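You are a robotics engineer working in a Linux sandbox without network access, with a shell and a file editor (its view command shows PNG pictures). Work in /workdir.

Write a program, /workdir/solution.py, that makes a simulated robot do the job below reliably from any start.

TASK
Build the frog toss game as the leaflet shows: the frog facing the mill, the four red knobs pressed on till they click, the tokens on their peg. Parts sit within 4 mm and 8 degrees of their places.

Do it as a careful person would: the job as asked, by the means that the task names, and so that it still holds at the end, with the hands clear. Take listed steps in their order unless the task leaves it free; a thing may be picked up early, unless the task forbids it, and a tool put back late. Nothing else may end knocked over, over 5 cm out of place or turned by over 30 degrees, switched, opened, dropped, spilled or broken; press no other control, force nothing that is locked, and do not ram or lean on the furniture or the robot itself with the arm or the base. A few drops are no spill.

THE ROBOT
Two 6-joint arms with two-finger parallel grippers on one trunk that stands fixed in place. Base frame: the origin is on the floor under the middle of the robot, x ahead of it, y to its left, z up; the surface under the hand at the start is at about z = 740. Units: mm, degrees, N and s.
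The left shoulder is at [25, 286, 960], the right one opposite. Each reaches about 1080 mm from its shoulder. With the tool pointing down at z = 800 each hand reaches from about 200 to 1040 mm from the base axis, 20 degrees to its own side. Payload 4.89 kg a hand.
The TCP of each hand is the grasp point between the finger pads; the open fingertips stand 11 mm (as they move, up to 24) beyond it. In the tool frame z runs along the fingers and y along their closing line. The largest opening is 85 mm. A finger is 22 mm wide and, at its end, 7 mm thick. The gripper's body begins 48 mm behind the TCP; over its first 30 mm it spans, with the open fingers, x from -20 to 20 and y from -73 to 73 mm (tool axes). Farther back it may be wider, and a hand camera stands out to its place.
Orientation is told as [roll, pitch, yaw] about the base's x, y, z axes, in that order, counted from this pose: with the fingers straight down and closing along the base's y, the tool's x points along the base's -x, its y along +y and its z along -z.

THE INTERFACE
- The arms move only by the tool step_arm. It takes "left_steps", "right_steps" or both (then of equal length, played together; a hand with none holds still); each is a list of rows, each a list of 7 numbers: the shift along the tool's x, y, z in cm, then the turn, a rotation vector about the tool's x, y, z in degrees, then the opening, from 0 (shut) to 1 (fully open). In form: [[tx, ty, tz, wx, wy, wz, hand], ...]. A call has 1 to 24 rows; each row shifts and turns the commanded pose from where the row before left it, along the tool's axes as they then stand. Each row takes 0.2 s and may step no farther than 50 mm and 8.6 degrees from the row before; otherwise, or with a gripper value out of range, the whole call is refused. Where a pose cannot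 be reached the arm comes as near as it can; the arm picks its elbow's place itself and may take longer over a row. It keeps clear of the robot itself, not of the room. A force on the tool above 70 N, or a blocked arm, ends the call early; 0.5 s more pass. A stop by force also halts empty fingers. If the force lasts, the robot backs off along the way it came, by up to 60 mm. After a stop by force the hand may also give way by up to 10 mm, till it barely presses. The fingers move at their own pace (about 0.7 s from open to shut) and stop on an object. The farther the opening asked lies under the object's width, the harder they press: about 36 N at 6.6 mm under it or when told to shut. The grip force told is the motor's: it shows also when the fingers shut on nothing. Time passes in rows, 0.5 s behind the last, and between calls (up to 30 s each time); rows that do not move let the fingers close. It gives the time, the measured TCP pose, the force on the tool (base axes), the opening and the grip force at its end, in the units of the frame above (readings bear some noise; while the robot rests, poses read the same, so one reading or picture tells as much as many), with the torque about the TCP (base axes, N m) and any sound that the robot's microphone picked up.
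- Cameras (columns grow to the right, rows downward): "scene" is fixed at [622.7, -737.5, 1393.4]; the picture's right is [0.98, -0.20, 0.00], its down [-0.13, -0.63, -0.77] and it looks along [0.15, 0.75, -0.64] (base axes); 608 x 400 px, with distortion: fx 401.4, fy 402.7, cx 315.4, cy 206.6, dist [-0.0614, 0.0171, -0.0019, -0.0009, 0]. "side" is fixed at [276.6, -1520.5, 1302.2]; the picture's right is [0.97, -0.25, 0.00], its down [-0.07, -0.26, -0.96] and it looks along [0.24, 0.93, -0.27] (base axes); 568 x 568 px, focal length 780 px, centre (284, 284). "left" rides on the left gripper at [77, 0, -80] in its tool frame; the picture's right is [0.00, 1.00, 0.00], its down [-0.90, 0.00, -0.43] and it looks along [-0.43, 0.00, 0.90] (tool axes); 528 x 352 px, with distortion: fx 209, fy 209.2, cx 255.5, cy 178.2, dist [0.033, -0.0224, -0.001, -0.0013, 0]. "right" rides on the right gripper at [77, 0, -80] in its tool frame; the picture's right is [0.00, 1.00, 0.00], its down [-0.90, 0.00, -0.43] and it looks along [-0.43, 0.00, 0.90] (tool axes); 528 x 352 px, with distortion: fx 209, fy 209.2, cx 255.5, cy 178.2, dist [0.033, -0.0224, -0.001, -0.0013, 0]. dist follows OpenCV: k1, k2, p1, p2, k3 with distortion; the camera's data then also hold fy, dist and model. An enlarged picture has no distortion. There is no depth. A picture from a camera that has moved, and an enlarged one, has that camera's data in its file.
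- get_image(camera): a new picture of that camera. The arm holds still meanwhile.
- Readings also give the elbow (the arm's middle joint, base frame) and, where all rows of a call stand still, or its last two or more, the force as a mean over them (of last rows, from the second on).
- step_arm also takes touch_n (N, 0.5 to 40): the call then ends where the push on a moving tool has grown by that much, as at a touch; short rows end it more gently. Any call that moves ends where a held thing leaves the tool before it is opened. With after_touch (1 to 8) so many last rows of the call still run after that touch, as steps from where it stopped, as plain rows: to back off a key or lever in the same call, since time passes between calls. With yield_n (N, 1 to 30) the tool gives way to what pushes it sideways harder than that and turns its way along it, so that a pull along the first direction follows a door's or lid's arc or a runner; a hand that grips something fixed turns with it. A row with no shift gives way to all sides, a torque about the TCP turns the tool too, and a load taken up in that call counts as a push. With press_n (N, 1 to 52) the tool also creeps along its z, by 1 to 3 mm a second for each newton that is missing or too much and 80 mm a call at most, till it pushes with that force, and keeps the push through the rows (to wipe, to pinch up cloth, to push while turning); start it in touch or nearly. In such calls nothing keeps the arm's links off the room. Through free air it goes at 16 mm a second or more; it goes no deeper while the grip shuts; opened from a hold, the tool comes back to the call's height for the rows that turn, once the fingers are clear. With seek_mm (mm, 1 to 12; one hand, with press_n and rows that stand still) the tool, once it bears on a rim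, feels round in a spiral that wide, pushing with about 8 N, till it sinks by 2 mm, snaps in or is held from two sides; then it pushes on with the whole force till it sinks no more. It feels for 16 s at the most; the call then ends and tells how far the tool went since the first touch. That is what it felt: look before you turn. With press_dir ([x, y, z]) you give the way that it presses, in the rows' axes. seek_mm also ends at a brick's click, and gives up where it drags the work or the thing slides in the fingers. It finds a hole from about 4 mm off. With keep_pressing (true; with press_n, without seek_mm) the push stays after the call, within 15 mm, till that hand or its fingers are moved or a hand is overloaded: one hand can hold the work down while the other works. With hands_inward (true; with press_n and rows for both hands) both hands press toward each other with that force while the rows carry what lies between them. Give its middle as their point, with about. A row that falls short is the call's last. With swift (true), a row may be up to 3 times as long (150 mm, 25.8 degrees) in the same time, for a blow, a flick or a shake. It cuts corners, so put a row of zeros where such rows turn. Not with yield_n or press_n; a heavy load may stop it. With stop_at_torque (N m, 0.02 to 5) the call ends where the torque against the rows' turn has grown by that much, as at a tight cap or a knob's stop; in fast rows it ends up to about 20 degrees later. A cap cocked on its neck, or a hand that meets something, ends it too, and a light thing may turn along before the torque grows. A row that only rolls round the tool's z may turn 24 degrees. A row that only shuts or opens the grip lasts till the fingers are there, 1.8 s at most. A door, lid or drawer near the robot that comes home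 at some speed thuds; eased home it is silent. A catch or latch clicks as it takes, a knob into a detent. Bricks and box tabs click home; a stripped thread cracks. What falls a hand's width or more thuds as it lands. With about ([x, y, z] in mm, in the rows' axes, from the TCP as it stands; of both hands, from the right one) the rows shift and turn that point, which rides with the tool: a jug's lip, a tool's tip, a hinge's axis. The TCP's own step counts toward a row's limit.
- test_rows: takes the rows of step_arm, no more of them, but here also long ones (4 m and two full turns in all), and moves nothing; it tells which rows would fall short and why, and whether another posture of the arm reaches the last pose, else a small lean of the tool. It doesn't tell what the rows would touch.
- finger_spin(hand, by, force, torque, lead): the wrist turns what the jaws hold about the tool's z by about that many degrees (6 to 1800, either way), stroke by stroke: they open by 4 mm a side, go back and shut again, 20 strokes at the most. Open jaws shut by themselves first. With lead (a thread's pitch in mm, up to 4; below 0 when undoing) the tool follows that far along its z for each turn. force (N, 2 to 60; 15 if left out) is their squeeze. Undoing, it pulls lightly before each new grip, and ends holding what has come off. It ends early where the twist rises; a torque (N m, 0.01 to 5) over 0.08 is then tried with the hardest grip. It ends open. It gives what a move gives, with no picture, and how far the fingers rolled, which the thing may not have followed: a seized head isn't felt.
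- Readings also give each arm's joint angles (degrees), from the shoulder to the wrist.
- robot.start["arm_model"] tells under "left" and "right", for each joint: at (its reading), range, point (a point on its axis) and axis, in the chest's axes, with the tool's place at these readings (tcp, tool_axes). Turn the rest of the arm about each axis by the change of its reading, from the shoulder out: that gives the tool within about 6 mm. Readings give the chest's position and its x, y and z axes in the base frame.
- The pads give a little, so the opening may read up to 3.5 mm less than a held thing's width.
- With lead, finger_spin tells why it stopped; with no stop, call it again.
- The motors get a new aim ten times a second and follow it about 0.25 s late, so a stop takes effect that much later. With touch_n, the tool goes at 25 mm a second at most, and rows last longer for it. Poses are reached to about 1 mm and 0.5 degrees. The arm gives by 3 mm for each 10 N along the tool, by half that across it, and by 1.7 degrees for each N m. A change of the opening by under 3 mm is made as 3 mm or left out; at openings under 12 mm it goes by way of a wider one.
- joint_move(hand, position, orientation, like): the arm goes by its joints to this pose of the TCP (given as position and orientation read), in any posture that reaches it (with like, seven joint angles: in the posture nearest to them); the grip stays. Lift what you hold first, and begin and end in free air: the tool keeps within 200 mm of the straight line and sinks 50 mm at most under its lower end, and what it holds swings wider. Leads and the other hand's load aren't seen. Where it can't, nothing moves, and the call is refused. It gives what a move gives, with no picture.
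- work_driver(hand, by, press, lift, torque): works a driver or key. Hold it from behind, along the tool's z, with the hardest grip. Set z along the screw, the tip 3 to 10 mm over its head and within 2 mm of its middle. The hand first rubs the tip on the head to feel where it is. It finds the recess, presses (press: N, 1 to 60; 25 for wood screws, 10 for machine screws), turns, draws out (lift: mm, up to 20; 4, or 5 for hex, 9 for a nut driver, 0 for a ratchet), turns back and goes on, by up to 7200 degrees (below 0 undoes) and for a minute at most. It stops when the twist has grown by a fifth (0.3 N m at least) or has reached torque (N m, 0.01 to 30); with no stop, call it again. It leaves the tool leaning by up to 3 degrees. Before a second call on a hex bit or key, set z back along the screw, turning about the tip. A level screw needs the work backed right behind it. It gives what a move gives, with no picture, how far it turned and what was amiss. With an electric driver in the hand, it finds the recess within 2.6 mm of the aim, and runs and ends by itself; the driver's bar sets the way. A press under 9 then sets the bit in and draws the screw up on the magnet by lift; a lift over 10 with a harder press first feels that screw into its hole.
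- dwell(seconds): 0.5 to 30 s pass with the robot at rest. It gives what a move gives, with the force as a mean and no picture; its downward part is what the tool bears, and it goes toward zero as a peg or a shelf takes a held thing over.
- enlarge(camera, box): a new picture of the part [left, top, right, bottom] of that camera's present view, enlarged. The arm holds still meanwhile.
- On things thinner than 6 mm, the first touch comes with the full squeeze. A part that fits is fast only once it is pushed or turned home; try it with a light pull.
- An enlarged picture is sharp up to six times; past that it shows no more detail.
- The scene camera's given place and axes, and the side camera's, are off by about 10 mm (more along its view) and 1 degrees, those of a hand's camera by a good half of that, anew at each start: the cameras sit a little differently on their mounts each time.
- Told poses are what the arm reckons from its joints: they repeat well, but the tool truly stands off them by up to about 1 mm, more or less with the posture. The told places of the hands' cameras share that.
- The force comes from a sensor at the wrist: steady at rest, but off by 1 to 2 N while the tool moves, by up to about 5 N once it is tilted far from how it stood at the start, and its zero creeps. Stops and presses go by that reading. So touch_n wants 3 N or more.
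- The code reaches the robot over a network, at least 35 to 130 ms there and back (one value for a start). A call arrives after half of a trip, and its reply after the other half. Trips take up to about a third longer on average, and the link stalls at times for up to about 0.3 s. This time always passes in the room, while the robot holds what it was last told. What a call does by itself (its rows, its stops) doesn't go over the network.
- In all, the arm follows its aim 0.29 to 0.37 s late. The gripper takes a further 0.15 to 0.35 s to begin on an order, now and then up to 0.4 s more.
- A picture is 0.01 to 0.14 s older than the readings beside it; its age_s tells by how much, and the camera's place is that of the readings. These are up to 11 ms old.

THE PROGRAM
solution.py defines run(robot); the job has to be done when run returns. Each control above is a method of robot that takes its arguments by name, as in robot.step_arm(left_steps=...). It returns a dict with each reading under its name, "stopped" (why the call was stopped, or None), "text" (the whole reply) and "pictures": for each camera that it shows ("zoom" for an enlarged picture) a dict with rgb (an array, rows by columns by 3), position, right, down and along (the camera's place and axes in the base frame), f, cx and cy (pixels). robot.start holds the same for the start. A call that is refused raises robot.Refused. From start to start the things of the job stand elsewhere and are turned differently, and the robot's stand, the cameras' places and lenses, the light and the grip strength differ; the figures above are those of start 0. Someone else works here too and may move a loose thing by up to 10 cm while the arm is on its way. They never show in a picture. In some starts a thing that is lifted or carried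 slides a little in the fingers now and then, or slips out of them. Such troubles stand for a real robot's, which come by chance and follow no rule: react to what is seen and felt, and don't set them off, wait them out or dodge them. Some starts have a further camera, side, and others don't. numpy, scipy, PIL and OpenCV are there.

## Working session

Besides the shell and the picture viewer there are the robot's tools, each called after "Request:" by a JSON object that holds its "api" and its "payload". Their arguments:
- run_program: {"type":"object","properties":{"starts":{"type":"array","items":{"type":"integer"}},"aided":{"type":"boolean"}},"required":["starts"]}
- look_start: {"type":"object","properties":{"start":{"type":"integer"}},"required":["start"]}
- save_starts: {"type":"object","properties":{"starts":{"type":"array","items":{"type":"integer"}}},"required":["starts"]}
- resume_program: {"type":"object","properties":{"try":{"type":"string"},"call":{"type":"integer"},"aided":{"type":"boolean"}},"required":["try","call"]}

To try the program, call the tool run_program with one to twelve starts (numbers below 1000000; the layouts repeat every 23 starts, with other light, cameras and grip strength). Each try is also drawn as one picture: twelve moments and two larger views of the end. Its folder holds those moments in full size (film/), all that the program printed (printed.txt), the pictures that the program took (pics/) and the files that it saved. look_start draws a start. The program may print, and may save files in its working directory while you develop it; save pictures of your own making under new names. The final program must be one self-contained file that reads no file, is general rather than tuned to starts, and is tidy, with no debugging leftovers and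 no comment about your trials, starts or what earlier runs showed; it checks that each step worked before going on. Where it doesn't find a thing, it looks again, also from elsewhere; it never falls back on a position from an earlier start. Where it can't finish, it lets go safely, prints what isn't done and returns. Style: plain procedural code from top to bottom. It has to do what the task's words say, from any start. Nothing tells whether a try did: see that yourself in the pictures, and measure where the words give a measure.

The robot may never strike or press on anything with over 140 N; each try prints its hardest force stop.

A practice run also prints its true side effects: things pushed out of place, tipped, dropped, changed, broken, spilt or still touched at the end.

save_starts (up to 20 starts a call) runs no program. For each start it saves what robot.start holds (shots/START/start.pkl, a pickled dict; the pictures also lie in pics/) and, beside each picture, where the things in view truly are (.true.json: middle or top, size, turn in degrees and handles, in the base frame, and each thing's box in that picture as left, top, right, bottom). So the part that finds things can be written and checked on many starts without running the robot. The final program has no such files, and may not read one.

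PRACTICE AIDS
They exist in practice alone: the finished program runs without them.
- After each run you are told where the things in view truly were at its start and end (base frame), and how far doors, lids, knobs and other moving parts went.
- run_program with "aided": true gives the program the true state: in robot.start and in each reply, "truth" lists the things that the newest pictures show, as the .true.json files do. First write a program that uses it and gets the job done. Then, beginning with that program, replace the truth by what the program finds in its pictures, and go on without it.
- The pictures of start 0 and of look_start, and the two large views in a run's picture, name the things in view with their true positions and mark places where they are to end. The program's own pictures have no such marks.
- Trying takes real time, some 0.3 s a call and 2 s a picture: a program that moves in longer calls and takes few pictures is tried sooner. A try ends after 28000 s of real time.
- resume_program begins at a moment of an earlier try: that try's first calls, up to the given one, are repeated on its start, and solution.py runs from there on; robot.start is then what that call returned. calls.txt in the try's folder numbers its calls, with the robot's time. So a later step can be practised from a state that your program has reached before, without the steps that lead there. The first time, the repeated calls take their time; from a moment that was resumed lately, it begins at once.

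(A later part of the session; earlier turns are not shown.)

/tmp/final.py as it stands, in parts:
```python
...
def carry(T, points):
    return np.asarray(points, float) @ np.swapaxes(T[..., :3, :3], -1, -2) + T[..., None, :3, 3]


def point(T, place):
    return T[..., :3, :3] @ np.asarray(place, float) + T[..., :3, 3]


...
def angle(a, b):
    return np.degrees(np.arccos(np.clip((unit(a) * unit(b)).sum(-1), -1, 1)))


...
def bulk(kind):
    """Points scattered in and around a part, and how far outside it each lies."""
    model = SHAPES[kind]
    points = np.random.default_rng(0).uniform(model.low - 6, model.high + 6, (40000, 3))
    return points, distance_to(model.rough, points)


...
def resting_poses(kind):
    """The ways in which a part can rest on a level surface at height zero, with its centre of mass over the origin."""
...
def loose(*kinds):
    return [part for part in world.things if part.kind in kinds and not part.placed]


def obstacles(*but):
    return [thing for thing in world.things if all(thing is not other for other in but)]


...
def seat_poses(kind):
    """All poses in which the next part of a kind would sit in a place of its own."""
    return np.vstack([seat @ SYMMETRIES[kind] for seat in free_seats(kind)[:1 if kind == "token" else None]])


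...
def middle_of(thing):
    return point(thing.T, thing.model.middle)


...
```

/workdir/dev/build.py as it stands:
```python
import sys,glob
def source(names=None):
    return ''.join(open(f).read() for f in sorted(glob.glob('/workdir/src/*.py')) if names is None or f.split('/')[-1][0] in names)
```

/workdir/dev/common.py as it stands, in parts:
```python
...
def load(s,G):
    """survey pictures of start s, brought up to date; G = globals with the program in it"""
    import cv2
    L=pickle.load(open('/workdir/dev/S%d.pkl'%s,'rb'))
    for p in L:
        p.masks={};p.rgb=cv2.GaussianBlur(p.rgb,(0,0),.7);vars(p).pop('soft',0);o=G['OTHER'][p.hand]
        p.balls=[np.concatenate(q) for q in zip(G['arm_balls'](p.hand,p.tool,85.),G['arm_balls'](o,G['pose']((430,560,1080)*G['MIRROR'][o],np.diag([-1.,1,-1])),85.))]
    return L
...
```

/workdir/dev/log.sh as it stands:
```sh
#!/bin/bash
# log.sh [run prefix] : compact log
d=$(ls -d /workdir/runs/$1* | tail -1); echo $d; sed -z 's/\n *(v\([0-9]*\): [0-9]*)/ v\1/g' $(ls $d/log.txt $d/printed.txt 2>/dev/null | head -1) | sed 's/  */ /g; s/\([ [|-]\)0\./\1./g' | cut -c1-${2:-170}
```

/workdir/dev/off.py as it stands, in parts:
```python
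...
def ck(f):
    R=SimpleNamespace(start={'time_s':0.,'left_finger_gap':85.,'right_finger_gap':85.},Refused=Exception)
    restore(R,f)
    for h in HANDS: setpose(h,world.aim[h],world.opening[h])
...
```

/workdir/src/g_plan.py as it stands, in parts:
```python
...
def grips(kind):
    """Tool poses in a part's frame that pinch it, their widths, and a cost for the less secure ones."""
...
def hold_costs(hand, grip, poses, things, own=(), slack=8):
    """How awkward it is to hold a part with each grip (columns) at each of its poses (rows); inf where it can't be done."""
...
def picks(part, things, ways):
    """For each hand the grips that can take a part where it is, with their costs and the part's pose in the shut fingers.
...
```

View /workdir/m2.png

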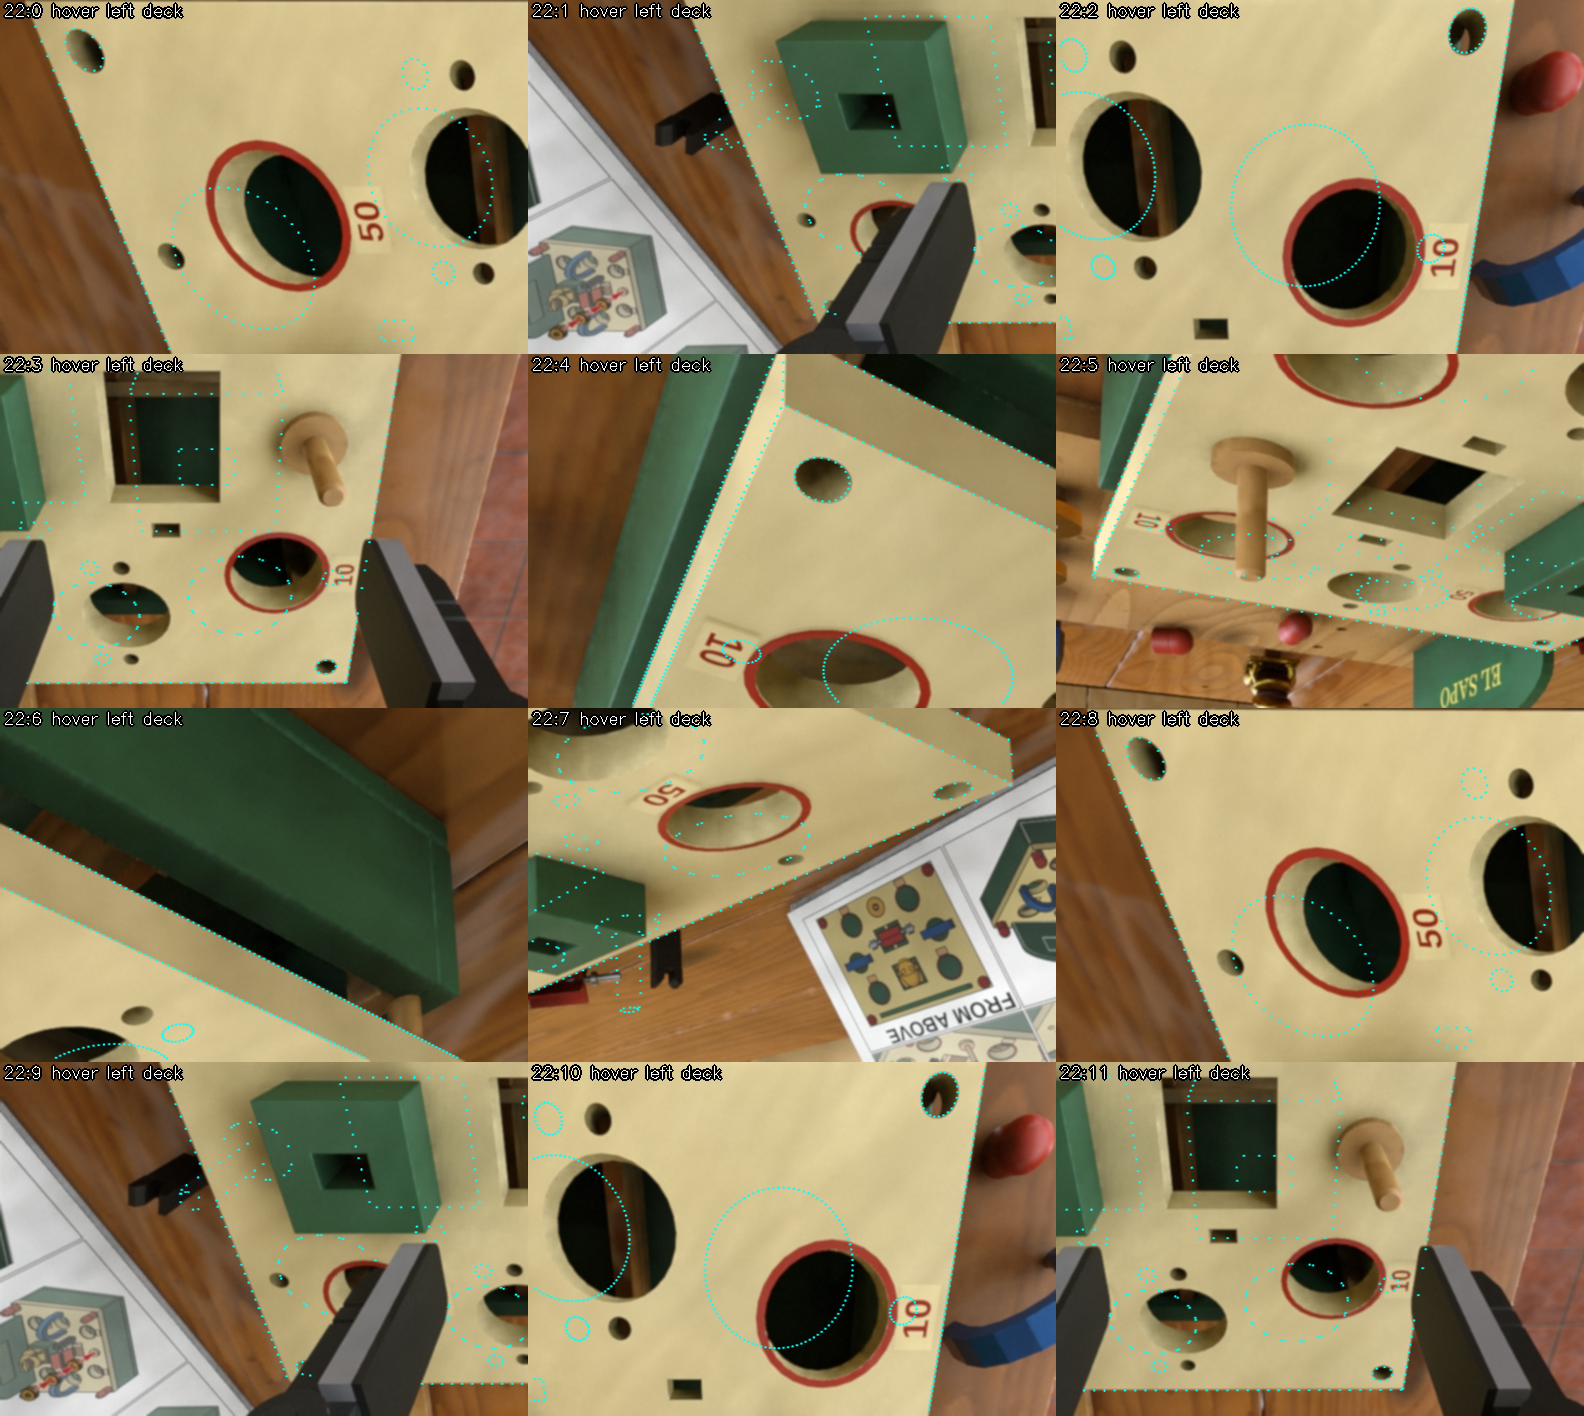

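View /workdir/m.png

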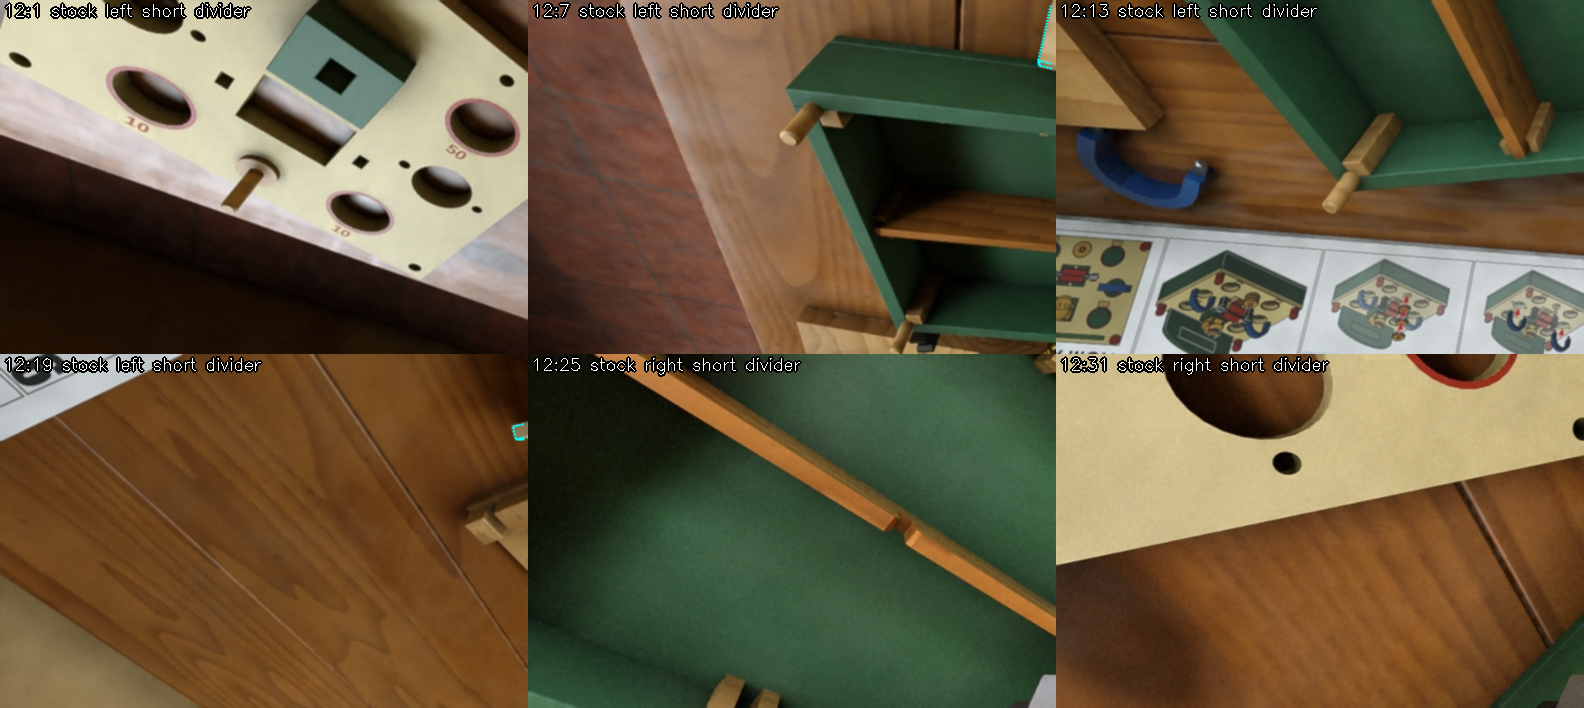

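```bash
cd /workdir; dev/log.sh 028_start78 150 | grep -v "^ *[0-9]* look\|entry\|foot\|^---\|borne\|SOUND" | awk '$1>560' | sed -n 1,175p
```

```text
 587 SET deck .83 [-.11 -.20 -.03 |-.03 -.00 -.07] [.4 . ] v29
 587 PLAN knob right seat cost 1.5 width 19 tilts 1 0 [ 780. -319. 753.]
 604 hover knob right found .87 [-.35 -.23 .46 |-.64 1.32 -2.27] open 42.6 v30
 610 shut gap 18.3 of 18.6 [ .66 -.56 -1.22 | .03 -.06 .03] [-.6, 1.2, .5]
 613 TEST DROP knob 4 of 9 [ 756. -150. 817.]
 615 TROUBLE the knob was dropped for a test
 659 stock knob[ 751. -104. 769.] t1 m1.45 missing [] v31
 659 PLAN knob left seat cost 1.5 width 19 tilts 1 0 [ 751. -104. 769.]
 683 hover knob left found .91 [ .17 -.03 -.03 | .12 1.19 -.79] open 42.6 v32
 689 shut gap 18.3 of 18.6 [-.75 -.25 -.09 |-.08 -.04 .11] [.3, -.9, .5]
 693 TEST DROP knob 5 of 6 [730. 34. 834.]
 694 TROUBLE the knob was dropped for a test
 735 stock missing ['knob'] v33
 735 PLAN knob left seat cost 1.6 width 19 tilts 2 0 [672. 15. 753.]
 760 hover knob left found .51 [-2.93 -3.86 -.12 |-.22 .78 7.65] open 42.6 v34
 767 hover knob left found .54 [-2.97 -2.81 .49 | .34 3.22 10.12] open 42.6 v35
 771 shut gap 42.0 of 18.6 [ 2.37 .61 5.87 |-.22 -.41 .02] [1.1, -.5, 2.7]
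 774 TROUBLE the knob could not be gripped
 817 stock knob[ 689. -309. 761.] t81 m0.76 missing ['knob'] v36
 817 PLAN knob right seat cost 5.7 width 19 tilts 51 30 [ 689. -309. 761.]
 838 hover knob right found .49 [-1.89 -3.91 -.12 | .10 .10 8.97] open 42.6 v37
 849 hover knob right found .50 [-1.84 -4.00 -.32 | .58 .54 9.28] open 42.6 v38
 855 shut gap .0 of 18.6 [-.21 .39 .50 | .02 -.15 -.05] [-.4, -.6, -.8]
 858 TROUBLE the knob could not be gripped
 904 stock knob[679. 4. 754.] t98 m0.88 knob[673. 15. 751.] t77 m0.81 missing [] v39
 904 PLAN knob right seat cost 7.1 width 19 tilts 43 45 [ 845. -193. 765.]
 918 hover knob right found .91 [-.90 -.66 .08 | .55 -1.26 .77] open 42.6 v40
 924 shut gap 18.8 of 18.6 [ .17 .36 -.33 | .16 -.01 .08] [-1.0, 1.5, -2.2]
 951 SET knob .89 [ .33 -.06 1.63 |-.58 -.28 .03] [.4 1.6] v44
 962 touch knob right [ .10 .15 1.67 | .28 .14 -.10] [-.3, .6, .9]
 966 pressed 35 1
 968 PLAN knob left seat cost 7.3 width 19 tilts 27 60 [ 697. -324. 750.]
 980 hover knob left found .91 [-.33 1.74 .19 |-1.82 -1.24 -.34] open 33.6 v45
 986 shut gap 18.8 of 18.6 [-.44 -.10 -.25 |-.02 .02 -.32] [2.6, -.1, 3.6]
 1013 SET knob .94 [ .22 .27 1.72 |-.56 -.16 -.42] [.3 1.7] v49
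 1026 touch knob left [ .32 .15 .98 |-.07 -.07 -.00] [.5, .1, 1.5]
 1028 pressed 20 1
 1030 PLAN knob right aside to [ 803. -153. 765.] t88 cost 19.6 width 25 tilts 15 8 [673. 15. 751.]
 1067 hover knob right found .67 [ 2.56 3.29 .01 |-.10 -.11 -13.05] open 49.0 v50
 1078 shut gap 36.0 of 25.0 [ 1.01 .06 2.11 | .08 -.02 -.00] [.2, 1.2, 5.4]
 1081 TROUBLE the knob could not be gripped
 1123 gone: [('knob', [679.0, 4.0, 754.0])]
 1123 stock knob[719. 276. 821.] t10 m1.11 knob[710. 266. 830.] t17 m0.94 missing [] v51
 1123 PLAN knob left seat cost 2.5 width 19 tilts 2 15 [710. 266. 830.]
 1147 hover knob left found .38 [ 3.64 4.24 -.04 |-.06 -1.10 -10.89] open 42.6 v52
 1154 hover knob left found .42 [ 3.81 4.33 .05 |-.15 -2.18 -13.18] open 42.6 v53
 1154 TROUBLE the knob is not where it was
 1195 gone: [('knob', [719.0, 276.0, 821.0])]
 1195 stock knob[665. 15. 753.] t1 m0.94 knob[663. 31. 770.] t85 m0.92 missing [] v54
 1195 PLAN knob left seat cost 4.5 width 19 tilts 31 30 [665. 15. 753.]
 1223 hover knob left found .86 [ .53 .33 .94 | .22 .03 -.45] open 42.6 v55
 1226 shut gap 42.8 of 18.6 [ .07 -.12 10.49 |-.10 -.17 -.24] [-1.2, -.1, -1.4]
 1230 TROUBLE the knob could not be gripped
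 1271 gone: [('knob', [663.0, 31.0, 770.0])]
 1271 stock knob[717. 272. 822.] t14 m0.62 missing ['knob'] v56
 1271 PLAN knob left seat cost 2.2 width 19 tilts 14 0 [717. 272. 822.]
 1296 hover knob left found .65 [ 3.50 5.42 .36 |-2.03 -.07 -13.16] open 42.6 v57
 1302 shut gap 16.4 of 18.6 [-.24 1.25 .72 | .05 .12 .28] [-2.3, 3.6, 1.2]
 1303 lost at [716.4 274.7 885.7] stopped in row 3 (left hand): the held thing left the tool; the commanded pose is now the measured one .0 since take
 1303 TROUBLE the knob has slipped out of the fingers
 1345 stock knob[853. -44. 783.] t44 m0.89 missing ['knob'] v58
 1345 PLAN knob left seat cost 4.3 width 19 tilts 44 0 [853. -44. 783.]
 1365 hover knob left found .52 [ 2.00 -3.52 -.35 |-.86 .91 7.83] open 30.6 v59
 1374 hover knob left found .50 [ 1.99 -4.12 -.62 |-1.03 1.98 -8.79] open 30.6 v60
 1380 shut gap .0 of 18.6 [ .32 .34 -.46 | .12 -.11 .26] [-.4, .9, .7]
 1384 TROUBLE the knob could not be gripped
 1424 stock knob[725. 50. 826.] t168 m0.83 knob[686. 17. 750.] t86 m0.74 missing [] v61
 1424 PLAN knob right aside to [ 717. -329. 749.] t88 cost 20.3 width 19 tilts 57 47 [725. 50. 826.]
 1459 hover knob right found .55 [-2.27 -.74 -.04 | .54 1.47 13.82] open 42.6 v62
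 1467 hover knob right found .51 [ 3.56 -3.11 .08 |-2.05 .58 11.43] open 42.6 v63
 1474 shut gap .0 of 18.6 [ .08 -.42 .38 |-.17 .06 .08] [-2.7, .9, -2.0]
 1477 TROUBLE the knob could not be gripped
 1520 stock knob[ 803. -550. 750.] t87 m0.93 missing [] v64
 1520 PLAN knob right seat cost 7.9 width 19 tilts 28 60 [ 803. -550. 750.]
 1532 hover knob right found .48 [-3.01 -2.87 -.09 |-.00 -.24 12.32] open 42.6 v65
 1548 hover knob right found .43 [-.21 -.25 -.14 |-.03 .01 -3.73] open 42.6 v66
 1548 TROUBLE the knob is not where it was
 1580 stock knob[ 577. -358. 745.] t89 m0.73 missing [] v67
 1580 PLAN knob right aside to [ 803. -153. 765.] t88 cost 15.7 width 19 tilts 21 18 [686. 17. 750.]
 1614 hover knob right found .75 [-.01 1.02 -.15 |-.02 -.01 -1.58] open 42.6 v68
 1617 shut gap 42.4 of 18.6 [ .10 -.15 20.75 | .02 .16 -.08] [-.6, .9, 1.9]
 1620 TROUBLE the knob could not be gripped
 1664 stock missing ['knob'] v69
 1664 PLAN knob right aside to [ 809. -154. 765.] t88 cost 15.1 width 25 tilts 6 8 [ 577. -358. 745.]
 1698 hover knob right found .51 [ 2.09 -2.23 -.20 |-.01 -.52 -.33] open 49.0 v70
 1706 hover knob right found .56 [ 1.95 -.40 .40 | .00 -.18 -.67] open 49.0 v71
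 1712 shut gap .0 of 25.0 [ .19 .29 .24 | .30 -.01 -.09] [-.6, .9, .9]
 1716 TROUBLE the knob could not be gripped
 1748 stock knob[659. -18. 771.] t78 m0.87 knob[666. -9. 765.] t85 m0.85 missing [] v72
 1748 PLAN knob right aside to [ 803. -153. 765.] t88 cost 15.3 width 25 tilts 12 8 [659. -18. 771.]
 1783 hover knob right found .59 [-2.80 1.77 .28 |-.26 -.34 13.44] open 49.0 v73
 1790 shut gap .0 of 25.0 [-.07 -.61 .38 | .10 .34 -.11] [.1, .2, .7]
 1793 TROUBLE the knob could not be gripped
 1834 gone: [('knob', [666.0, -9.0, 765.0])]
 1834 stock missing ['knob'] v74
 1918 stock knob[1089. -571. 751.] t89 m0.79 knob[1073. -564. 752.] t164 m0.72 missing [] v75
 1918 PLAN knob right aside to [ 803. -153. 765.] t88 cost 18.3 width 19 tilts 45 33 [1073. -564. 752.]
 1953 hover knob right found .44 [ 3.80 4.10 .12 | .92 .00 -9.65] open 42.6 v76
 1959 hover knob right found .50 [ 3.46 -3.20 .10 |-.47 -.34 7.47] open 42.6 v77
 1965 shut gap .0 of 18.6 [ .42 .74 .49 |-.11 .17 .15] [.1, -1.0, .4]
 1969 TROUBLE the knob could not be gripped
 1988 stock missing ['knob'] v78
 1988 PLAN knob right aside to [ 803. -153. 765.] t88 cost 17.8 width 19 tilts 32 33 [1089. -571. 751.]
 2023 hover knob right found .67 [ 3.03 4.64 .02 | .17 -.36 -4.29] open 42.6 v79
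 2029 shut gap .0 of 18.6 [ .01 -.03 .46 | .01 .25 -.04] [-.6, .9, -.8]
 2032 TROUBLE the knob could not be gripped
 2045 stock missing ['knob'] v80
 2126 stock knob[ 725. -552. 749.] t90 m0.73 missing ['knob'] v81
 2126 PLAN knob right seat cost 7.2 width 19 tilts 45 45 [ 725. -552. 749.]
 2142 hover knob right found .41 [ 3.60 -3.43 -.12 |-.00 .33 -9.52] open 42.6 v82
 2158 hover knob right found .60 [-.20 .02 -.23 | .01 .28 .74] open 42.6 v83
 2164 shut gap .0 of 18.6 [ .12 .06 .02 | .16 -.06 .06] [-1.1, -.1, -.8]
 2168 TROUBLE the knob could not be gripped
 2209 stock missing ['knob'] v84
 2285 stock missing ['knob'] v85
 2358 stock missing ['knob'] v86
 2428 stock missing ['knob'] v87
 2428 PLAN frog right aside to [ 792. -142. 770.] t72 cost 10.1 width 41 tilts 16 18 [1010. -256. 761.]
 2447 hover frog right found .82 [-.42 -.47 -.04 |-.54 -.28 .27] open 52.6 v88
 2453 shut gap 40.7 of 40.6 [ .01 .13 .32 | .01 -.10 -.14] [-1.0, -.3, .4]
 2458 TEST DROP frog 8 of 15 [ 900. -208. 874.]
 2459 TROUBLE the frog was dropped for a test
 2496 stock frog[ 764. -146. 774.] t99 m1.00 knob[ 734. -562. 753.] t5 m0.65 missing ['knob'] v89
 2496 PLAN frog right aside to [ 805. -164. 756.] t0 cost 13.5 width 39 tilts 54 45 [ 764. -146. 774.]
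 2516 hover frog right found .77 [ .06 -1.08 .23 | .69 -.17 -.12] open 57.6 v90
 2522 shut gap 37.9 of 38.6 [ .18 .15 1.17 | .17 -.32 -.08] [-2.1, .4, .0]
 2532 put down [-.04 .71 .86 |-.10 .14 -.04]
 2536 PLAN frog left seat cost 2.1 width 31 tilts 15 15 [ 803. -164. 783.]
 2547 hover frog left found .83 [-.79 1.82 -.24 | .21 -.44 -2.05] open 54.8 v91
 2552 shut gap 30.8 of 30.8 [ .13 -.25 -.34 | .07 .03 -.07] [1.0, .9, 1.1]
 2587 SET frog .72 [ .17 -.15 .80 | .57 .14 -.40] [.2 .9] v95
 2587 PLAN back board right aside to [ 805. -164. 756.] t0 cost 7.8 width 8 tilts 15 15 [ 935. -155. 790.]
 2598 hover back board right found .97 [-.17 -.43 .15 |-.31 .13 .07] open 32.0 v96
 2604 shut gap 8.0 of 8.0 [ .54 -.44 -.53 | .06 -.00 -.01] [-1.2, .0, .0]
 2605 TEST DROP back board 0 of 9 [ 935. -156. 835.]
 2607 TROUBLE the back board was dropped for a test
 2648 stock back board[ 935. -155. 790.] t0 m1.00 knob[ 755. -552. 750.] t87 m0.94 missing [] v97
 2648 PLAN back board right aside to [ 805. -164. 756.] t0 cost 7.8 width 8 tilts 15 15 [ 935. -155. 790.]
 2659 hover back board right found .97 [-.30 -.48 .30 |-.33 .11 .04] open 32.0 v98
 2665 shut gap 8.0 of 8.0 [-.21 .41 -.01 |-.11 -.30 .28] [-1.6, .8, .6]
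 2673 put down [ .18 .15 11.19 |-.08 -.05 .07]
 2676 PLAN back board right seat cost 1.8 width 8 tilts 15 15 [ 805. -164. 801.]
 2678 hover back board right found .26 [ .35 -.07 .22 | .03 -.71 .50] open 32.0 v99
 2686 hover back board right found .26 [ .48 -.18 .18 |-.25 -.82 .45] open 32.0 v100
 2686 TROUBLE the back board is not where it was
 2721 stock back board[ 832. -208. 760.] t90 m1.67 missing [] v101
 2721 PLAN back board right aside to [ 852. -164. 846.] t90 cost 17.0 width 80 tilts 45 45 [ 832. -208. 760.]
 2731 hover back board right found .94 [ .29 -.61 -.03 |-.29 -.02 -.05] open 85.0 v102
 2738 shut gap 79.9 of 80.0 [-.54 -.24 1.49 | .30 -.08 .12] [-1.6, 1.1, .9]
 2753 put down [-.27 -.65 -.10 | .10 -.00 -.30]
 2756 PLAN back board left seat cost 5.5 width 8 tilts 60 30 [ 807. -164. 846.]
 2765 hover back board left found .19 [ 1.26 -1.55 -.19 |-1.89 .44 .54] open 32.0 v103
 2772 hover back board left found .21 [-.31 .53 -.98 |-.51 -.51 1.48] open 32.0 v104
 2772 TROUBLE the back board is not where it was
 2808 stock back board[797. -63. 760.] t90 m1.54 missing [] v105
 2808 PLAN mill left aside to [780. 410. 754.] t0 cost 7.3 width 27 tilts 15 15 [858. -55. 770.]
 2828 hover mill left found .91 [ .17 -.36 -.69 |-.29 .25 -.03] open 51.2 v106
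 2834 shut gap 27.2 of 27.2 [ .37 -.28 .10 | .05 -.28 .09] [1.5, .8, .9]
 2840 TEST DROP mill 15 of 22 [797. 317. 945.]
 2842 TROUBLE the mill was dropped for a test
 2883 stock mill[857. 345. 754.] t90 m1.29 missing [] v107
 2883 PLAN back board left across to [673. 23. 898.] t45 cost 7.8 width 80 tilts 0 45 [797. -63. 760.]
 2896 hover back board left found .92 [ 1.06 -.05 -.20 |-.16 .26 .01] open 85.0 v108
 2902 shut gap 79.9 of 80.0 [-.87 .42 .37 |-.17 .20 .38] [.4, .3, 1.9]
 2917 shut gap 8.0 of 8.0 [ .66 -.50 .00 | .02 .06 .14] [-2.2, 1.4, -.9]
 2947 SET back board .98 [-.15 -.04 .07 | .03 .02 -.14] [.2 .1] v114
 2947 PLAN post left seat cost 1.3 width 12 tilts 0 0 [638. 176. 762.]
 2956 hover post left found .92 [ .29 -.18 -.21 |-.30 -.22 .05] open 36.0 v115
 2962 shut gap 12.0 of 12.0 [ .66 -.21 .81 |-.01 .08 .00] [.5, .3, .2]
 2994 SET post .76 [ .12 -.11 -.01 |-.97 .04 -1.28] [.6 .1] v119
 2994 PLAN post left seat cost 9.6 width 16 tilts 45 45 [744. 9. 746.]
 3004 hover post left found .85 [-.04 -.26 -.16 | 2.05 .47 -.09] open 24.0 v120
 3010 shut gap 16.0 of 16.0 [ .16 -.69 .63 | .51 .13 .19] [-1.6, 1.1, 2.9]
 3043 SET post .81 [-.08 -.02 .12 |-.54 -.25 .51] [.3 .2] v124
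 3043 PLAN mill left seat cost 1.5 width 27 tilts 0 0 [857. 345. 754.]
```

```bash
cd /workdir; dev/log.sh 028_start78 150 | grep -v "^ *[0-9]* look\|entry\|foot\|^---\|borne\|SOUND\|hover\|shut" | awk '$1>3043' | sed -n 1,50p; dev/log.sh 028_start79 150 | grep -v "^ *[0-9]* look\|entry\|foot\|^---\|borne\|SOUND\|shut" | awk '$1>1090' | sed -n 1,95p
```

```text
 3086 SET mill .70 [-.23 -.18 .54 |14.60 .01 .02] [.3 .5] v129
 3094 touch mill left [-.14 -.04 4.38 | .07 -.19 -.03] [-.5, .8, .4]
 3112 SET mill .87 [-.18 -.31 .62 |13.24 -.03 -.02] [.4 .6] v130
 3118 touch mill left [-.11 -.03 4.08 | .07 .01 .05] [.2, 1.0, -.4]
 3123 SET mill .89 [-.22 -.18 .58 |14.59 .00 .19] [.4 .6] v131
 3129 touch mill left [-.34 .36 4.18 | .07 .01 .06] [-.4, .9, .1]
 3134 SET mill .86 [-.24 .16 .59 |14.62 -.02 .19] [.4 .6] v132
 3134 PLAN bridge left seat cost 1.6 width 14 tilts 0 0 [669. 57. 768.]
 3153 TEST DROP bridge 0 of 22 [669. 58. 814.]
 3155 TROUBLE the bridge was dropped for a test
 3199 stock missing ['bridge'] v134
 3199 PLAN bridge right seat cost 3.8 width 14 tilts 30 30 [1003. -75. 768.]
 3246 SET bridge .94 [-.10 -.19 -.09 |-.10 -.04 .14] [ .3 -.1] v139
 3318 gone: [('knob', [734.0, -562.0, 753.0])]
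 3318 stock knob[841. 164. 838.] t96 m0.79 missing ['bridge'] v140
 3401 stock missing ['bridge'] v141
 3468 stock missing ['bridge'] v142
 3468 PLAN token left seat cost 2.0 width 32 tilts 2 0 [ 673. -155. 769.]
 3494 TEST DROP token 6 of 12 [769. -10. 884.]
 3496 TROUBLE the token was dropped for a test
 3549 stock token[738. 145. 795.] t104 m0.78 missing ['bridge'] v144
 3549 PLAN token left seat cost 2.0 width 32 tilts 2 0 [673. -80. 769.]
 3582 TEST DROP token 4 of 11 [728. -17. 883.]
 3583 TROUBLE the token was dropped for a test
 3640 stock token[727. 26. 744.] t3 m1.21 missing ['bridge'] v146
 3640 PLAN token left seat cost 2.4 width 32 tilts 3 0 [ 673. -230. 769.]
 3703 SET token .78 [ .95 -.84 -2.16 | .46 2.37 -.05] [ 1.2 -2.2] v151
 3703 PLAN token left seat cost 5.1 width 32 tilts 12 15 [727. 26. 744.]
 3752 SET token .71 [-.09 .62 -.60 | .04 2.09 -.08] [ .7 -.6] v156
 3752 TROUBLE the token lies where no hand can take it
 3814 stock token[801. 44. 756.] t91 m0.79 missing ['bridge'] v157
 3814 PLAN token left aside to [771. 403. 756.] t90 cost 16.9 width 32 tilts 16 16 [801. 44. 756.]
 3868 put down [-.28 -.90 -.07 | .01 .17 -.17]
 3872 PLAN token left seat cost 7.5 width 32 tilts 60 30 [770. 400. 756.]
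 3923 SET token .71 [ .08 -.12 -.62 |-1.55 -.70 -.51] [ . -.6] v163
 3956 stock missing ['bridge'] v164
 3956 PLAN knob right seat cost 7.1 width 19 tilts 42 45 [ 755. -552. 750.]
 3972 TROUBLE the knob is not where it was
 4006 stock missing ['knob', 'bridge'] v167
 4006 PLAN knob right aside to [744. -74. 765.] t88 cost 17.9 width 25 tilts 38 8 [841. 164. 838.]
 4070 TROUBLE the knob could not be gripped
 4112 stock missing ['knob', 'bridge'] v170
 4190 stock missing ['knob', 'bridge'] v171
 4267 stock missing ['knob', 'bridge'] v172
 4342 stock missing ['knob', 'bridge'] v173
 4418 stock knob[1034. -610. 749.] t91 m0.88 knob[ 878. -606. 749.] t89 m0.79 missing ['bridge'] v174
 4491 stock missing ['bridge'] v175
 4563 stock missing ['bridge'] v176
 4597 stock missing ['bridge'] v177
 1098 touch knob left [-.20 -.09 1.52 | .21 .21 -.30] [.3, -.2, 1.3]
 1100 pressed 20 1
 1102 PLAN frog right seat cost 1.7 width 31 tilts 1 0 [ 916. -180. 767.]
 1113 hover frog right found .62 [-.85 .80 .59 | .10 -.68 .36] open 54.8 v59
 1121 TEST DROP frog 0 of 16 [ 916. -180. 813.]
 1123 TROUBLE the frog was dropped for a test
 1174 stock frog[ 919. -123. 755.] t149 m1.10 missing [] v60
 1174 PLAN frog right aside to [830. -8. 777.] t139 cost 17.4 width 41 tilts 1 11 [ 919. -123. 755.]
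 1196 hover frog right found .75 [-.46 -.62 .51 |-.14 -.23 -.14] open 64.6 v61
 1211 put down [-.30 -.38 -1.11 |-.07 -.00 .10]
 1215 PLAN frog left aside to [ 607. -153. 771.] t74 cost 11.7 width 41 tilts 34 31 [830. 11. 758.]
 1236 hover frog left found .55 [ 2.68 3.73 -.42 |-6.65 -2.23 8.39] open 64.6 v62
 1244 hover frog left found .72 [ 1.25 5.11 -3.30 |-8.22 -.05 -.39] open 64.6 v63
 1263 put down [-.01 -1.07 -.63 | .02 .14 .15]
 1266 PLAN frog left seat cost 4.3 width 31 tilts 44 30 [ 629. -140. 780.]
 1274 hover frog left found .43 [-.44 -.13 .19 | .78 .21 3.09] open 54.8 v64
 1289 hover frog left found .42 [-2.47 3.68 .60 |-2.25 1.55 8.90] open 54.8 v65
 1289 TROUBLE the frog is not where it was
 1340 stock frog[ 653. -127. 776.] t148 m1.04 missing [] v66
 1340 PLAN frog left aside to [702. 357. 755.] t74 cost 12.3 width 41 tilts 43 31 [ 653. -127. 776.]
 1368 hover frog left found .68 [ 1.21 .51 -1.76 |-1.06 1.03 .20] open 64.6 v67
 1388 put down [ .47 -.52 .85 | .12 .03 .15]
 1392 PLAN frog left seat cost 4.3 width 31 tilts 44 30 [680. 370. 764.]
 1396 hover frog left found .41 [-2.42 2.82 -.03 |-1.27 -1.93 -9.76] open 54.8 v68
 1411 hover frog left found .41 [-2.15 2.91 -.09 |-1.15 -1.98 -8.58] open 54.8 v69
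 1411 TROUBLE the frog is not where it was
 1460 stock frog[649. 386. 755.] t149 m1.10 missing [] v70
 1460 PLAN frog left aside to [702. 357. 755.] t74 cost 12.3 width 41 tilts 44 31 [649. 386. 755.]
 1484 hover frog left found .73 [ 2.68 -.98 -.21 |-1.42 -.26 -1.37] open 64.6 v71
 1501 put down [ .17 .56 -2.88 |-.16 -.27 .00]
 1505 PLAN frog left seat cost 4.3 width 31 tilts 44 30 [680. 370. 764.]
 1509 hover frog left found .39 [-1.36 -.37 .13 |-.63 -.94 -.44] open 54.8 v72
 1524 hover frog left found .40 [-.08 -.07 -.39 |-1.21 .13 2.10] open 54.8 v73
 1524 TROUBLE the frog is not where it was
 1566 stock frog[654. 386. 755.] t149 m1.13 missing [] v74
 1566 PLAN frog left aside to [702. 357. 755.] t74 cost 12.3 width 41 tilts 44 31 [654. 386. 755.]
 1590 hover frog left found .66 [ .32 -.37 .56 |-.89 -.83 -.08] open 64.6 v75
 1606 put down [ .35 -.26 -1.00 | .04 -.27 .10]
 1610 PLAN frog left seat cost 4.3 width 31 tilts 44 30 [680. 370. 764.]
 1613 hover frog left found .43 [-2.92 3.40 .13 |-3.08 -1.01 -10.77] open 54.8 v76
 1629 hover frog left found .38 [-.07 -.44 .01 | .91 -.62 2.09] open 54.8 v77
 1629 TROUBLE the frog is not where it was
 1672 stock frog[654. 385. 755.] t149 m1.09 missing [] v78
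 1672 PLAN frog left aside to [702. 357. 755.] t74 cost 12.3 width 41 tilts 44 31 [654. 385. 755.]
 1697 hover frog left found .77 [ .21 -.41 .79 |-.77 -.88 .08] open 64.6 v79
 1713 put down [ .55 -.59 -.88 |-.16 .07 -.10]
 1717 PLAN frog left seat cost 4.3 width 31 tilts 44 30 [680. 370. 764.]
 1720 hover frog left found .45 [-3.61 -1.97 .17 |-.50 .84 9.55] open 54.8 v80
 1736 hover frog left found .41 [-3.85 -2.27 .28 | 1.53 -.04 7.35] open 54.8 v81
 1736 TROUBLE the frog is not where it was
 1775 stock frog[653. 384. 758.] t144 m0.97 missing [] v82
 1775 PLAN frog left aside to [702. 357. 755.] t74 cost 12.0 width 41 tilts 39 31 [653. 384. 758.]
 1799 hover frog left found .69 [ .12 .77 -1.36 | .65 -1.92 2.04] open 64.6 v83
 1816 put down [ .51 .10 -.76 | .02 -.49 .35]
 1820 PLAN frog left seat cost 4.3 width 31 tilts 44 30 [680. 370. 764.]
 1824 hover frog left found .42 [ 2.03 -.65 -.24 | 1.28 -1.70 1.50] open 54.8 v84
 1839 hover frog left found .42 [-.24 .02 .25 | .67 .80 2.00] open 54.8 v85
 1839 TROUBLE the frog is not where it was
 1878 stock frog[654. 383. 755.] t149 m1.13 missing [] v86
 1878 PLAN frog left aside to [702. 357. 755.] t74 cost 12.3 width 41 tilts 44 31 [654. 383. 755.]
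 1902 hover frog left found .71 [ .17 -.02 .53 |-.71 -.55 -.32] open 64.6 v87
 1919 put down [ .41 -.68 -1.11 |-.08 .03 -.15]
 1923 PLAN frog left seat cost 4.3 width 31 tilts 44 30 [680. 370. 764.]
 1927 hover frog left found .44 [-1.06 -3.57 -.62 | 1.91 -2.05 -6.44] open 54.8 v88
 1942 hover frog left found .38 [-.27 -.61 -.01 | .56 -.06 1.94] open 54.8 v89
 1942 TROUBLE the frog is not where it was
 1986 stock frog[654. 385. 755.] t149 m1.14 missing [] v90
 1986 PLAN frog left aside to [702. 357. 755.] t74 cost 12.3 width 41 tilts 44 31 [654. 385. 755.]
 2010 hover frog left found .71 [ .10 -.12 .90 |-.93 -.52 -.24] open 64.6 v91
 2026 put down [ .24 .12 -.54 | .04 -.27 -.20]
 2030 PLAN frog left seat cost 4.3 width 31 tilts 44 30 [680. 370. 764.]
 2034 hover frog left found .45 [-1.65 -3.75 -.42 | .92 -.02 6.55] open 54.8 v92
 2049 hover frog left found .43 [-2.83 -2.34 .28 |-.02 .40 8.28] open 54.8 v93
 2049 TROUBLE the frog is not where it was
 2098 stock frog[654. 384. 755.] t149 m1.10 missing [] v94
 2098 PLAN frog left aside to [702. 357. 755.] t74 cost 12.3 width 41 tilts 44 31 [654. 384. 755.]
 2122 hover frog left found .76 [ .73 -.03 .52 |-.46 -.64 .09] open 64.6 v95
 2139 put down [ .60 -.33 -1.30 |-.01 -.01 -.10]
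 2142 PLAN back board right seat cost 1.3 width 8 tilts 0 0 [ 826. -206. 790.]
 2150 hover back board right found .97 [-.84 .99 .41 | .43 -.03 -.01] open 32.0 v96
 2161 TEST DROP back board 9 of 27 [ 744. -110. 891.]
 2163 TROUBLE the back board was dropped for a test
 2212 stock back board[754. -57. 756.] t105 m1.58 missing [] v97
 2212 PLAN back board left aside to [853. -31. 744.] t90 cost 55.8 width 80 tilts 15 0 [754. -57. 756.]
 2229 hover back board left found .93 [ .88 .41 -.50 | .07 .04 .00] open 85.0 v98
 2246 put down [ .40 .13 -.28 |-.00 .00 .20]
 2249 PLAN back board left aside to [853. -31. 744.] t90 cost 53.4 width 80 tilts 0 0 [830. 8. 744.]
 2252 hover back board left found .94 [ .20 .09 -.42 |-.10 .28 .31] open 85.0 v99
 2266 put down [-.09 -.15 -.42 |-.24 .21 .20]
 2269 PLAN back board left aside to [853. -31. 744.] t90 cost 53.4 width 80 tilts 0 0 [830. 8. 744.]
 2272 hover back board left found .93 [-.21 -.37 -.42 |-.11 .23 .31] open 85.0 v100
 2286 put down [-.02 .05 -.52 |-.10 .17 .20]
 2290 PLAN back board left aside to [853. -31. 744.] t90 cost 53.4 width 80 tilts 0 0 [830. 8. 744.]
 2292 hover back board left found .93 [-.26 -.35 -.52 |-.12 .28 .32] open 85.0 v101
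 2306 put down [-.07 .15 -.42 |-.10 .17 .30]
```

```bash
cd /workdir; cat > dev/s3.py <<'E'
exec(open('/workdir/dev/off.py').read())
for kind in SEATS:
    for T in resting_poses(kind):
        c=carry(T,SHAPES[kind].corners);foot=c[c[:,2]<0.25][:,:2]
        points,depth=bulk(kind);h=point(T,points[depth<0].mean(0))[2]
        try: m=-ConvexHull(foot).equations[:,2].max()
        except Exception: m=0
        print(kind,'up',T[2,:3].round(2),'tilt %.0f h %.1f margin %.1f tip %.1f'%(angle(T[:3,2],Z),h,m,np.degrees(np.arctan2(m,h))),'mid z %.1f'%point(T,SHAPES[kind].middle)[2])
import json,glob,collections
C=collections.Counter()
for f in glob.glob('/workdir/shots/*/pics/*.true.json'):
    d=json.load(open(f));d=d if isinstance(d,list) else d.get('things',d)
    for t in d:
        if any(k in t['name'] for k in('frog','post','bridge','knob','mill')): C[t['name'],round(t.get('tilt',0))]+=1
print(sorted(C.items()))
E
OMP_NUM_THREADS=1 python dev/s3.py 2>&1 | cut -c1-1500; grep -h "aside" runs/02[12]*/log.txt | awk '{print $3,$4}' | sort | uniq -c;  grep -h "aside" runs/0[12]*/log.txt | grep -o "PLAN [a-z]* .* t[0-9]* cost" | sed 's/\[.*\]//' | awk '{print $2,$(NF-1)}' | sort | uniq -c
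```

```text
long divider up [0. 1. 0.] tilt 90 h 3.0 margin 18.8 tip 81.0 mid z 3.0
long divider up [0. 0. 1.] tilt 0 h 18.8 margin 3.0 tip 9.0 mid z 19.0
long divider up [-0. -0. -1.] tilt 180 h 19.2 margin 3.0 tip 8.9 mid z 19.0
long divider up [-1.  0.  0.] tilt 90 h 109.1 margin 3.0 tip 1.6 mid z 109.5
short divider up [0. 1. 0.] tilt 90 h 3.0 margin 18.8 tip 81.0 mid z 3.0
short divider up [-0. -0. -1.] tilt 180 h 18.8 margin 3.0 tip 9.0 mid z 19.0
short divider up [0. 0. 1.] tilt 0 h 19.2 margin 3.0 tip 8.9 mid z 19.0
short divider up [-1.  0.  0.] tilt 90 h 89.0 margin 3.0 tip 1.9 mid z 89.5
deck up [0. 0. 1.] tilt 0 h 7.1 margin 97.3 tip 85.9 mid z 23.0
deck up [ 0.   -0.12 -0.99] tilt 173 h 29.8 margin 14.8 tip 26.4 mid z 14.3
deck up [ 0. -1.  0.] tilt 90 h 97.3 margin 4.9 tip 2.9 mid z 100.0
deck up [0. 1. 0.] tilt 90 h 102.7 margin 4.9 tip 2.8 mid z 100.0
deck up [1. 0. 0.] tilt 90 h 119.8 margin 4.9 tip 2.4 mid z 120.0
deck up [-1.  0.  0.] tilt 90 h 120.2 margin 4.9 tip 2.4 mid z 120.0
knob up [-0.79 -0.61  0.03] tilt 88 h 9.2 margin 1.2 tip 7.5 mid z 9.3
knob up [0. 0. 1.] tilt 0 h 11.9 margin 8.9 tip 36.7 mid z 12.5
knob up [-0.07 -0.51 -0.86] tilt 149 h 12.7 margin -0.0 tip -0.1 mid z 12.2
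knob up [-0.16 -0.12 -0.98] tilt 168 h 13.0 margin 1.2 tip 5.1 mid z 12.4
knob up [-0. -0. -1.] tilt 180 h 13.1 margin 0.9 tip 4.0 mid z 12.5
frog up [ 0.   -0.66 -0.76] tilt 139 h 17.1 margin 2.5 tip 8.4 mid z 18.2
frog up [-0.42 -0.65 -0.63] tilt 129 h 17.6 margin 0.8 tip 2.6 mid z 18.8
frog up [ 0.42 -0.65 -0.63] tilt 129 h 17.7 margin 0.5 tip 1.5 mid z 18.8
frog up [-0.98  0.07 -0.18] tilt 100 h 18.6 margin 3.6 tip 11.0 mid z 18.7
frog up [-0.95 -0.09 -0.3 ] tilt 107 h 19.0 margin 0.3 tip 0.8 mid z 19.3
frog up [ 0.98  0.07 -0.18] tilt 100 h 19.0 margin 3.6 tip 10.7 mid z 18.7
frog up [-0.87 -0.24 -0.43] tilt 116 h 19.1 margin 1.4 tip 4.3 mid z 19.7
frog up [ 0.95 -0.09 -0.3 ] tilt 107 h 19.3 margin 0.4 tip 1.1 mid z 19.3
frog up [ 0.87 -0.24 -0.43] tilt 116 h 19.4 margin 1.6 tip 4.8 mid z 19.7
frog up [ 0.   -0.96  0.27] tilt 74 h 22.4 margin 0.7 tip 1.9 mid z 24.1
frog up [0.   0.95 0.31] tilt 72 h 22.7 margin 8.4 tip 20.2 mid z 21.1
frog up [ 0.   -0.74  0.68] tilt 47 h 24.2 margin 1.8 tip 4.2 mid z 25.5
frog up [0.   0.74 0.68] tilt 47 h 24.2 margin 1.8 tip 4.2 mid z 22.9
frog up [-0.55  0.82 -0.18] tilt 100 h 24.3 margin 2.2 tip 5.2 mid z 22.9
frog up [-0.65  0.    0.76] tilt 41 h 24.3 margin 5.3 tip 12.2 mid z 24.5
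frog up [ 0.55  0.82 -0.18] tilt 100 h 24.5 margin 1.9 tip 4.5 mid z 22.9
frog up [0.65 0.   0.76] tilt 41 h 24.6 margin 5.5 tip 12.7 mid z 24.5
frog up [0. 0. 1.] tilt 0 h 27.0 margin 5.8 tip 12.1 mid z 27.1
back board up [ 0. -1.  0.] tilt 90 h 4.0 margin 36.5 tip 83.8 mid z 4.0
back board up [0. 1. 0.] tilt 90 h 4.0 margin 36.5 tip 83.7 mid z 4.0
back board up [-0.04  0.   -1.  ] tilt 177 h 43.5 margin 2.5 tip 3.3 mid z 45.5
back board up [0. 0. 1.] tilt 0 h 47.5 margin 3.5 tip 4.2 mid z 45.5
back board up [-1.  0.  0.] tilt 90 h 89.4 margin 4.0 tip 2.6 mid z 90.0
back board up [1. 0. 0.] tilt 90 h 90.6 margin 4.0 tip 2.5 mid z 90.0
post up [-1.  0.  0.] tilt 90 h 6.0 margin 7.9 tip 53.0 mid z 6.0
post up [ 0. -1.  0.] tilt 90 h 7.9 margin 6.0 tip 37.0 mid z 8.0
post up [-0. -0. -1.] tilt 180 h 20.6 margin 6.0 tip 16.2 mid z 22.0
post up [0. 0. 1.] tilt 0 h 23.4 margin 3.0 tip 7.3 mid z 22.0
mill up [0. 1. 0.] tilt 90 h 13.5 margin 11.8 tip 41.1 mid z 13.7
mill up [ 0.    0.71 -0.71] tilt 135 h 17.9 margin 1.2 tip 3.9 mid z 18.0
mill up [-1.  0.  0.] tilt 90 h 46.0 margin 2.3 tip 2.9 mid z 46.0
bridge up [ 0. -1.  0.] tilt 90 h 6.9 margin 21.2 tip 71.9 mid z 7.0
bridge up [-0.2   0.   -0.98] tilt 169 h 21.2 margin 4.8 tip 12.8 mid z 27.5
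bridge up [-0.56  0.   -0.83] tilt 146 h 22.0 margin 2.1 tip 5.4 mid z 27.6
bridge up [0. 0. 1.] tilt 0 h 34.3 margin 2.9 tip 4.9 mid z 28.0
token up [0. 0. 1.] tilt 0 h 3.5 margin 15.8 tip 77.6 mid z 3.5
token up [-0.63 -0.77  0.  ] tilt 90 h 15.8 margin 1.6 tip 5.6 mid z 15.9
[(('black mill post', 0), 216), (('black mill post', 90), 16), (('blue bridge', 0), 212), (('blue bridge', 90), 20), (('brass frog', 0), 84), (('brass frog', 73), 12), (('brass frog', 100), 4), (('brass frog', 135), 16), (('red corner knob', 0), 80), (('red corner knob', 67), 8), (('red corner knob', 88), 124), (('red corner knob', 89), 12), (('red corner knob', 92), 4), (('red corner knob', 101), 4), (('red paddle mill', 0), 88), (('red paddle mill', 9), 4), (('red paddle mill', 25), 16), (('red paddle mill', 90), 8)]
      1 bridge left
      4 frog left
      3 knob right
      2 post right
      2 back t0
     39 back t90
      1 bridge t0
      1 deck t0
      2 frog t0
      1 frog t100
      2 frog t139
      1 frog t72
     20 frog t74
      1 knob t0
     11 knob t88
      1 mill t0
      3 post t0
      1 token t90
```

```bash
cd /workdir; grep -A1 "^--- call" runs/028_start79/log.txt | grep -B1 "back board" | head -12; cat > dev/s4.py <<'E'
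exec(open('/workdir/dev/off.py').read())
ck(sys.argv[1]);kind=sys.argv[2];part=loose(kind)[0]
print(middle_of(part),part.T[:3,:3].round(2))
P=picks(part,obstacles(part),PLAIN);print({h:(len(o.cost),o.cost.min().round(1),np.unique(o.width)) for h,o in P.items()})
P=picks(part,obstacles(part),TRICKY);print({h:(len(o.cost),o.cost.min().round(1),np.unique(o.width)) for h,o in P.items()})
grip=grips(kind)
for h in HANDS:
    c=hold_costs(h,grip,seat_poses(kind),obstacles(part)).min(0);print(h,'seat',(c<99).sum(),c.min().round(1),np.unique(grip.width[c<99]))
for f in (plan_handover,plan_aside):
    t0=time.time();p=f(part);print(f.__name__,p and (p.cost,p.hand,p.way,p.width),'%.1fs'%(time.time()-t0))
E
export OMP_NUM_THREADS=1; python dev/s4.py 028_start77/ck311.pkl "short divider"; cat dev/q7.py | head -40
```

```text
--- call 1538 cpu 375 mem 643
 2142 PLAN back board right seat  cost 1.3 width 8 tilts 0 0 [ 826. -206.  790.]
--
--- call 1546 cpu 375 mem 643
 2161 TEST DROP back board 9 of 27 [ 744. -110.  891.]
--
--- call 1608 cpu 381 mem 643
 2212 PLAN back board left aside to [853. -31. 744.] t90 cost 55.8 width 80 tilts 15 0 [754. -57. 756.]
--
--- call 1621 cpu 382 mem 643
 2249 PLAN back board left aside to [853. -31. 744.] t90 cost 53.4 width 80 tilts 0 0 [830.   8. 744.]
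--
[789.31 358.29 757.42] [[-1.    0.06  0.04]
 [-0.08 -0.82 -0.56]
 [ 0.   -0.56  0.83]]
{}
{}
left seat 232 0.4 [6]
right seat 176 0.6 [6]
plan_handover None 0.1s
plan_aside None 0.4s
exec(open('/workdir/dev/off.py').read())
rng=np.random.default_rng(1)
for f,kind in (('ck114','long divider'),('ck185','short divider'),('ck537','back board'),('ck724','bridge')):
  for k in range(4):
    ck('021_start64/%s.pkl'%f)
    for h in HANDS: setpose(h,PARKED[h],85)
    part=loose(kind)[0];world.things=[t for t in world.things if t.kind!=kind or t is part or t.placed]
    R=[r for r in resting_poses(kind) if abs(r[2,1])>.9];P=lying_clear(part,R);part.T=P[rng.integers(len(P))]
    t0=time.time();p=plan_step(kind)
    print(kind,len(R),len(P),middle_of(part).round(),'%.0fs'%(time.time()-t0),end=' ')
    if p and p.way=='across':
        A,B=p.target@p.grip,p.target@p.second
        print(p.hand,'cost %.1f'%p.cost,p.width,p.second_width,p.target[:3,3].round(),'tilts %.0f %.0f'%(angle(A[:3,2],-Z),angle(B[:3,2],-Z)),point(p.grip,Z*20).round(),point(p.second,Z*20).round(),end=' ')
        h=p.hand;setpose(h,shifted(p.source@p.grip,Z*45),p.width);part.grip=inv(p.grip);world.held[h]=part;carry_along();r1=route(h,A) is not None
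        setpose(h,A);carry_along();world.now[OTHER[h]+'_finger_gap']=85;print(r1,route(OTHER[h],B@pose(-Z*60)) is not None)
    else: print(p and (p.way,p.cost))
print('mem %.0f'%(resource.getrusage(0).ru_maxrss/1e3))
```

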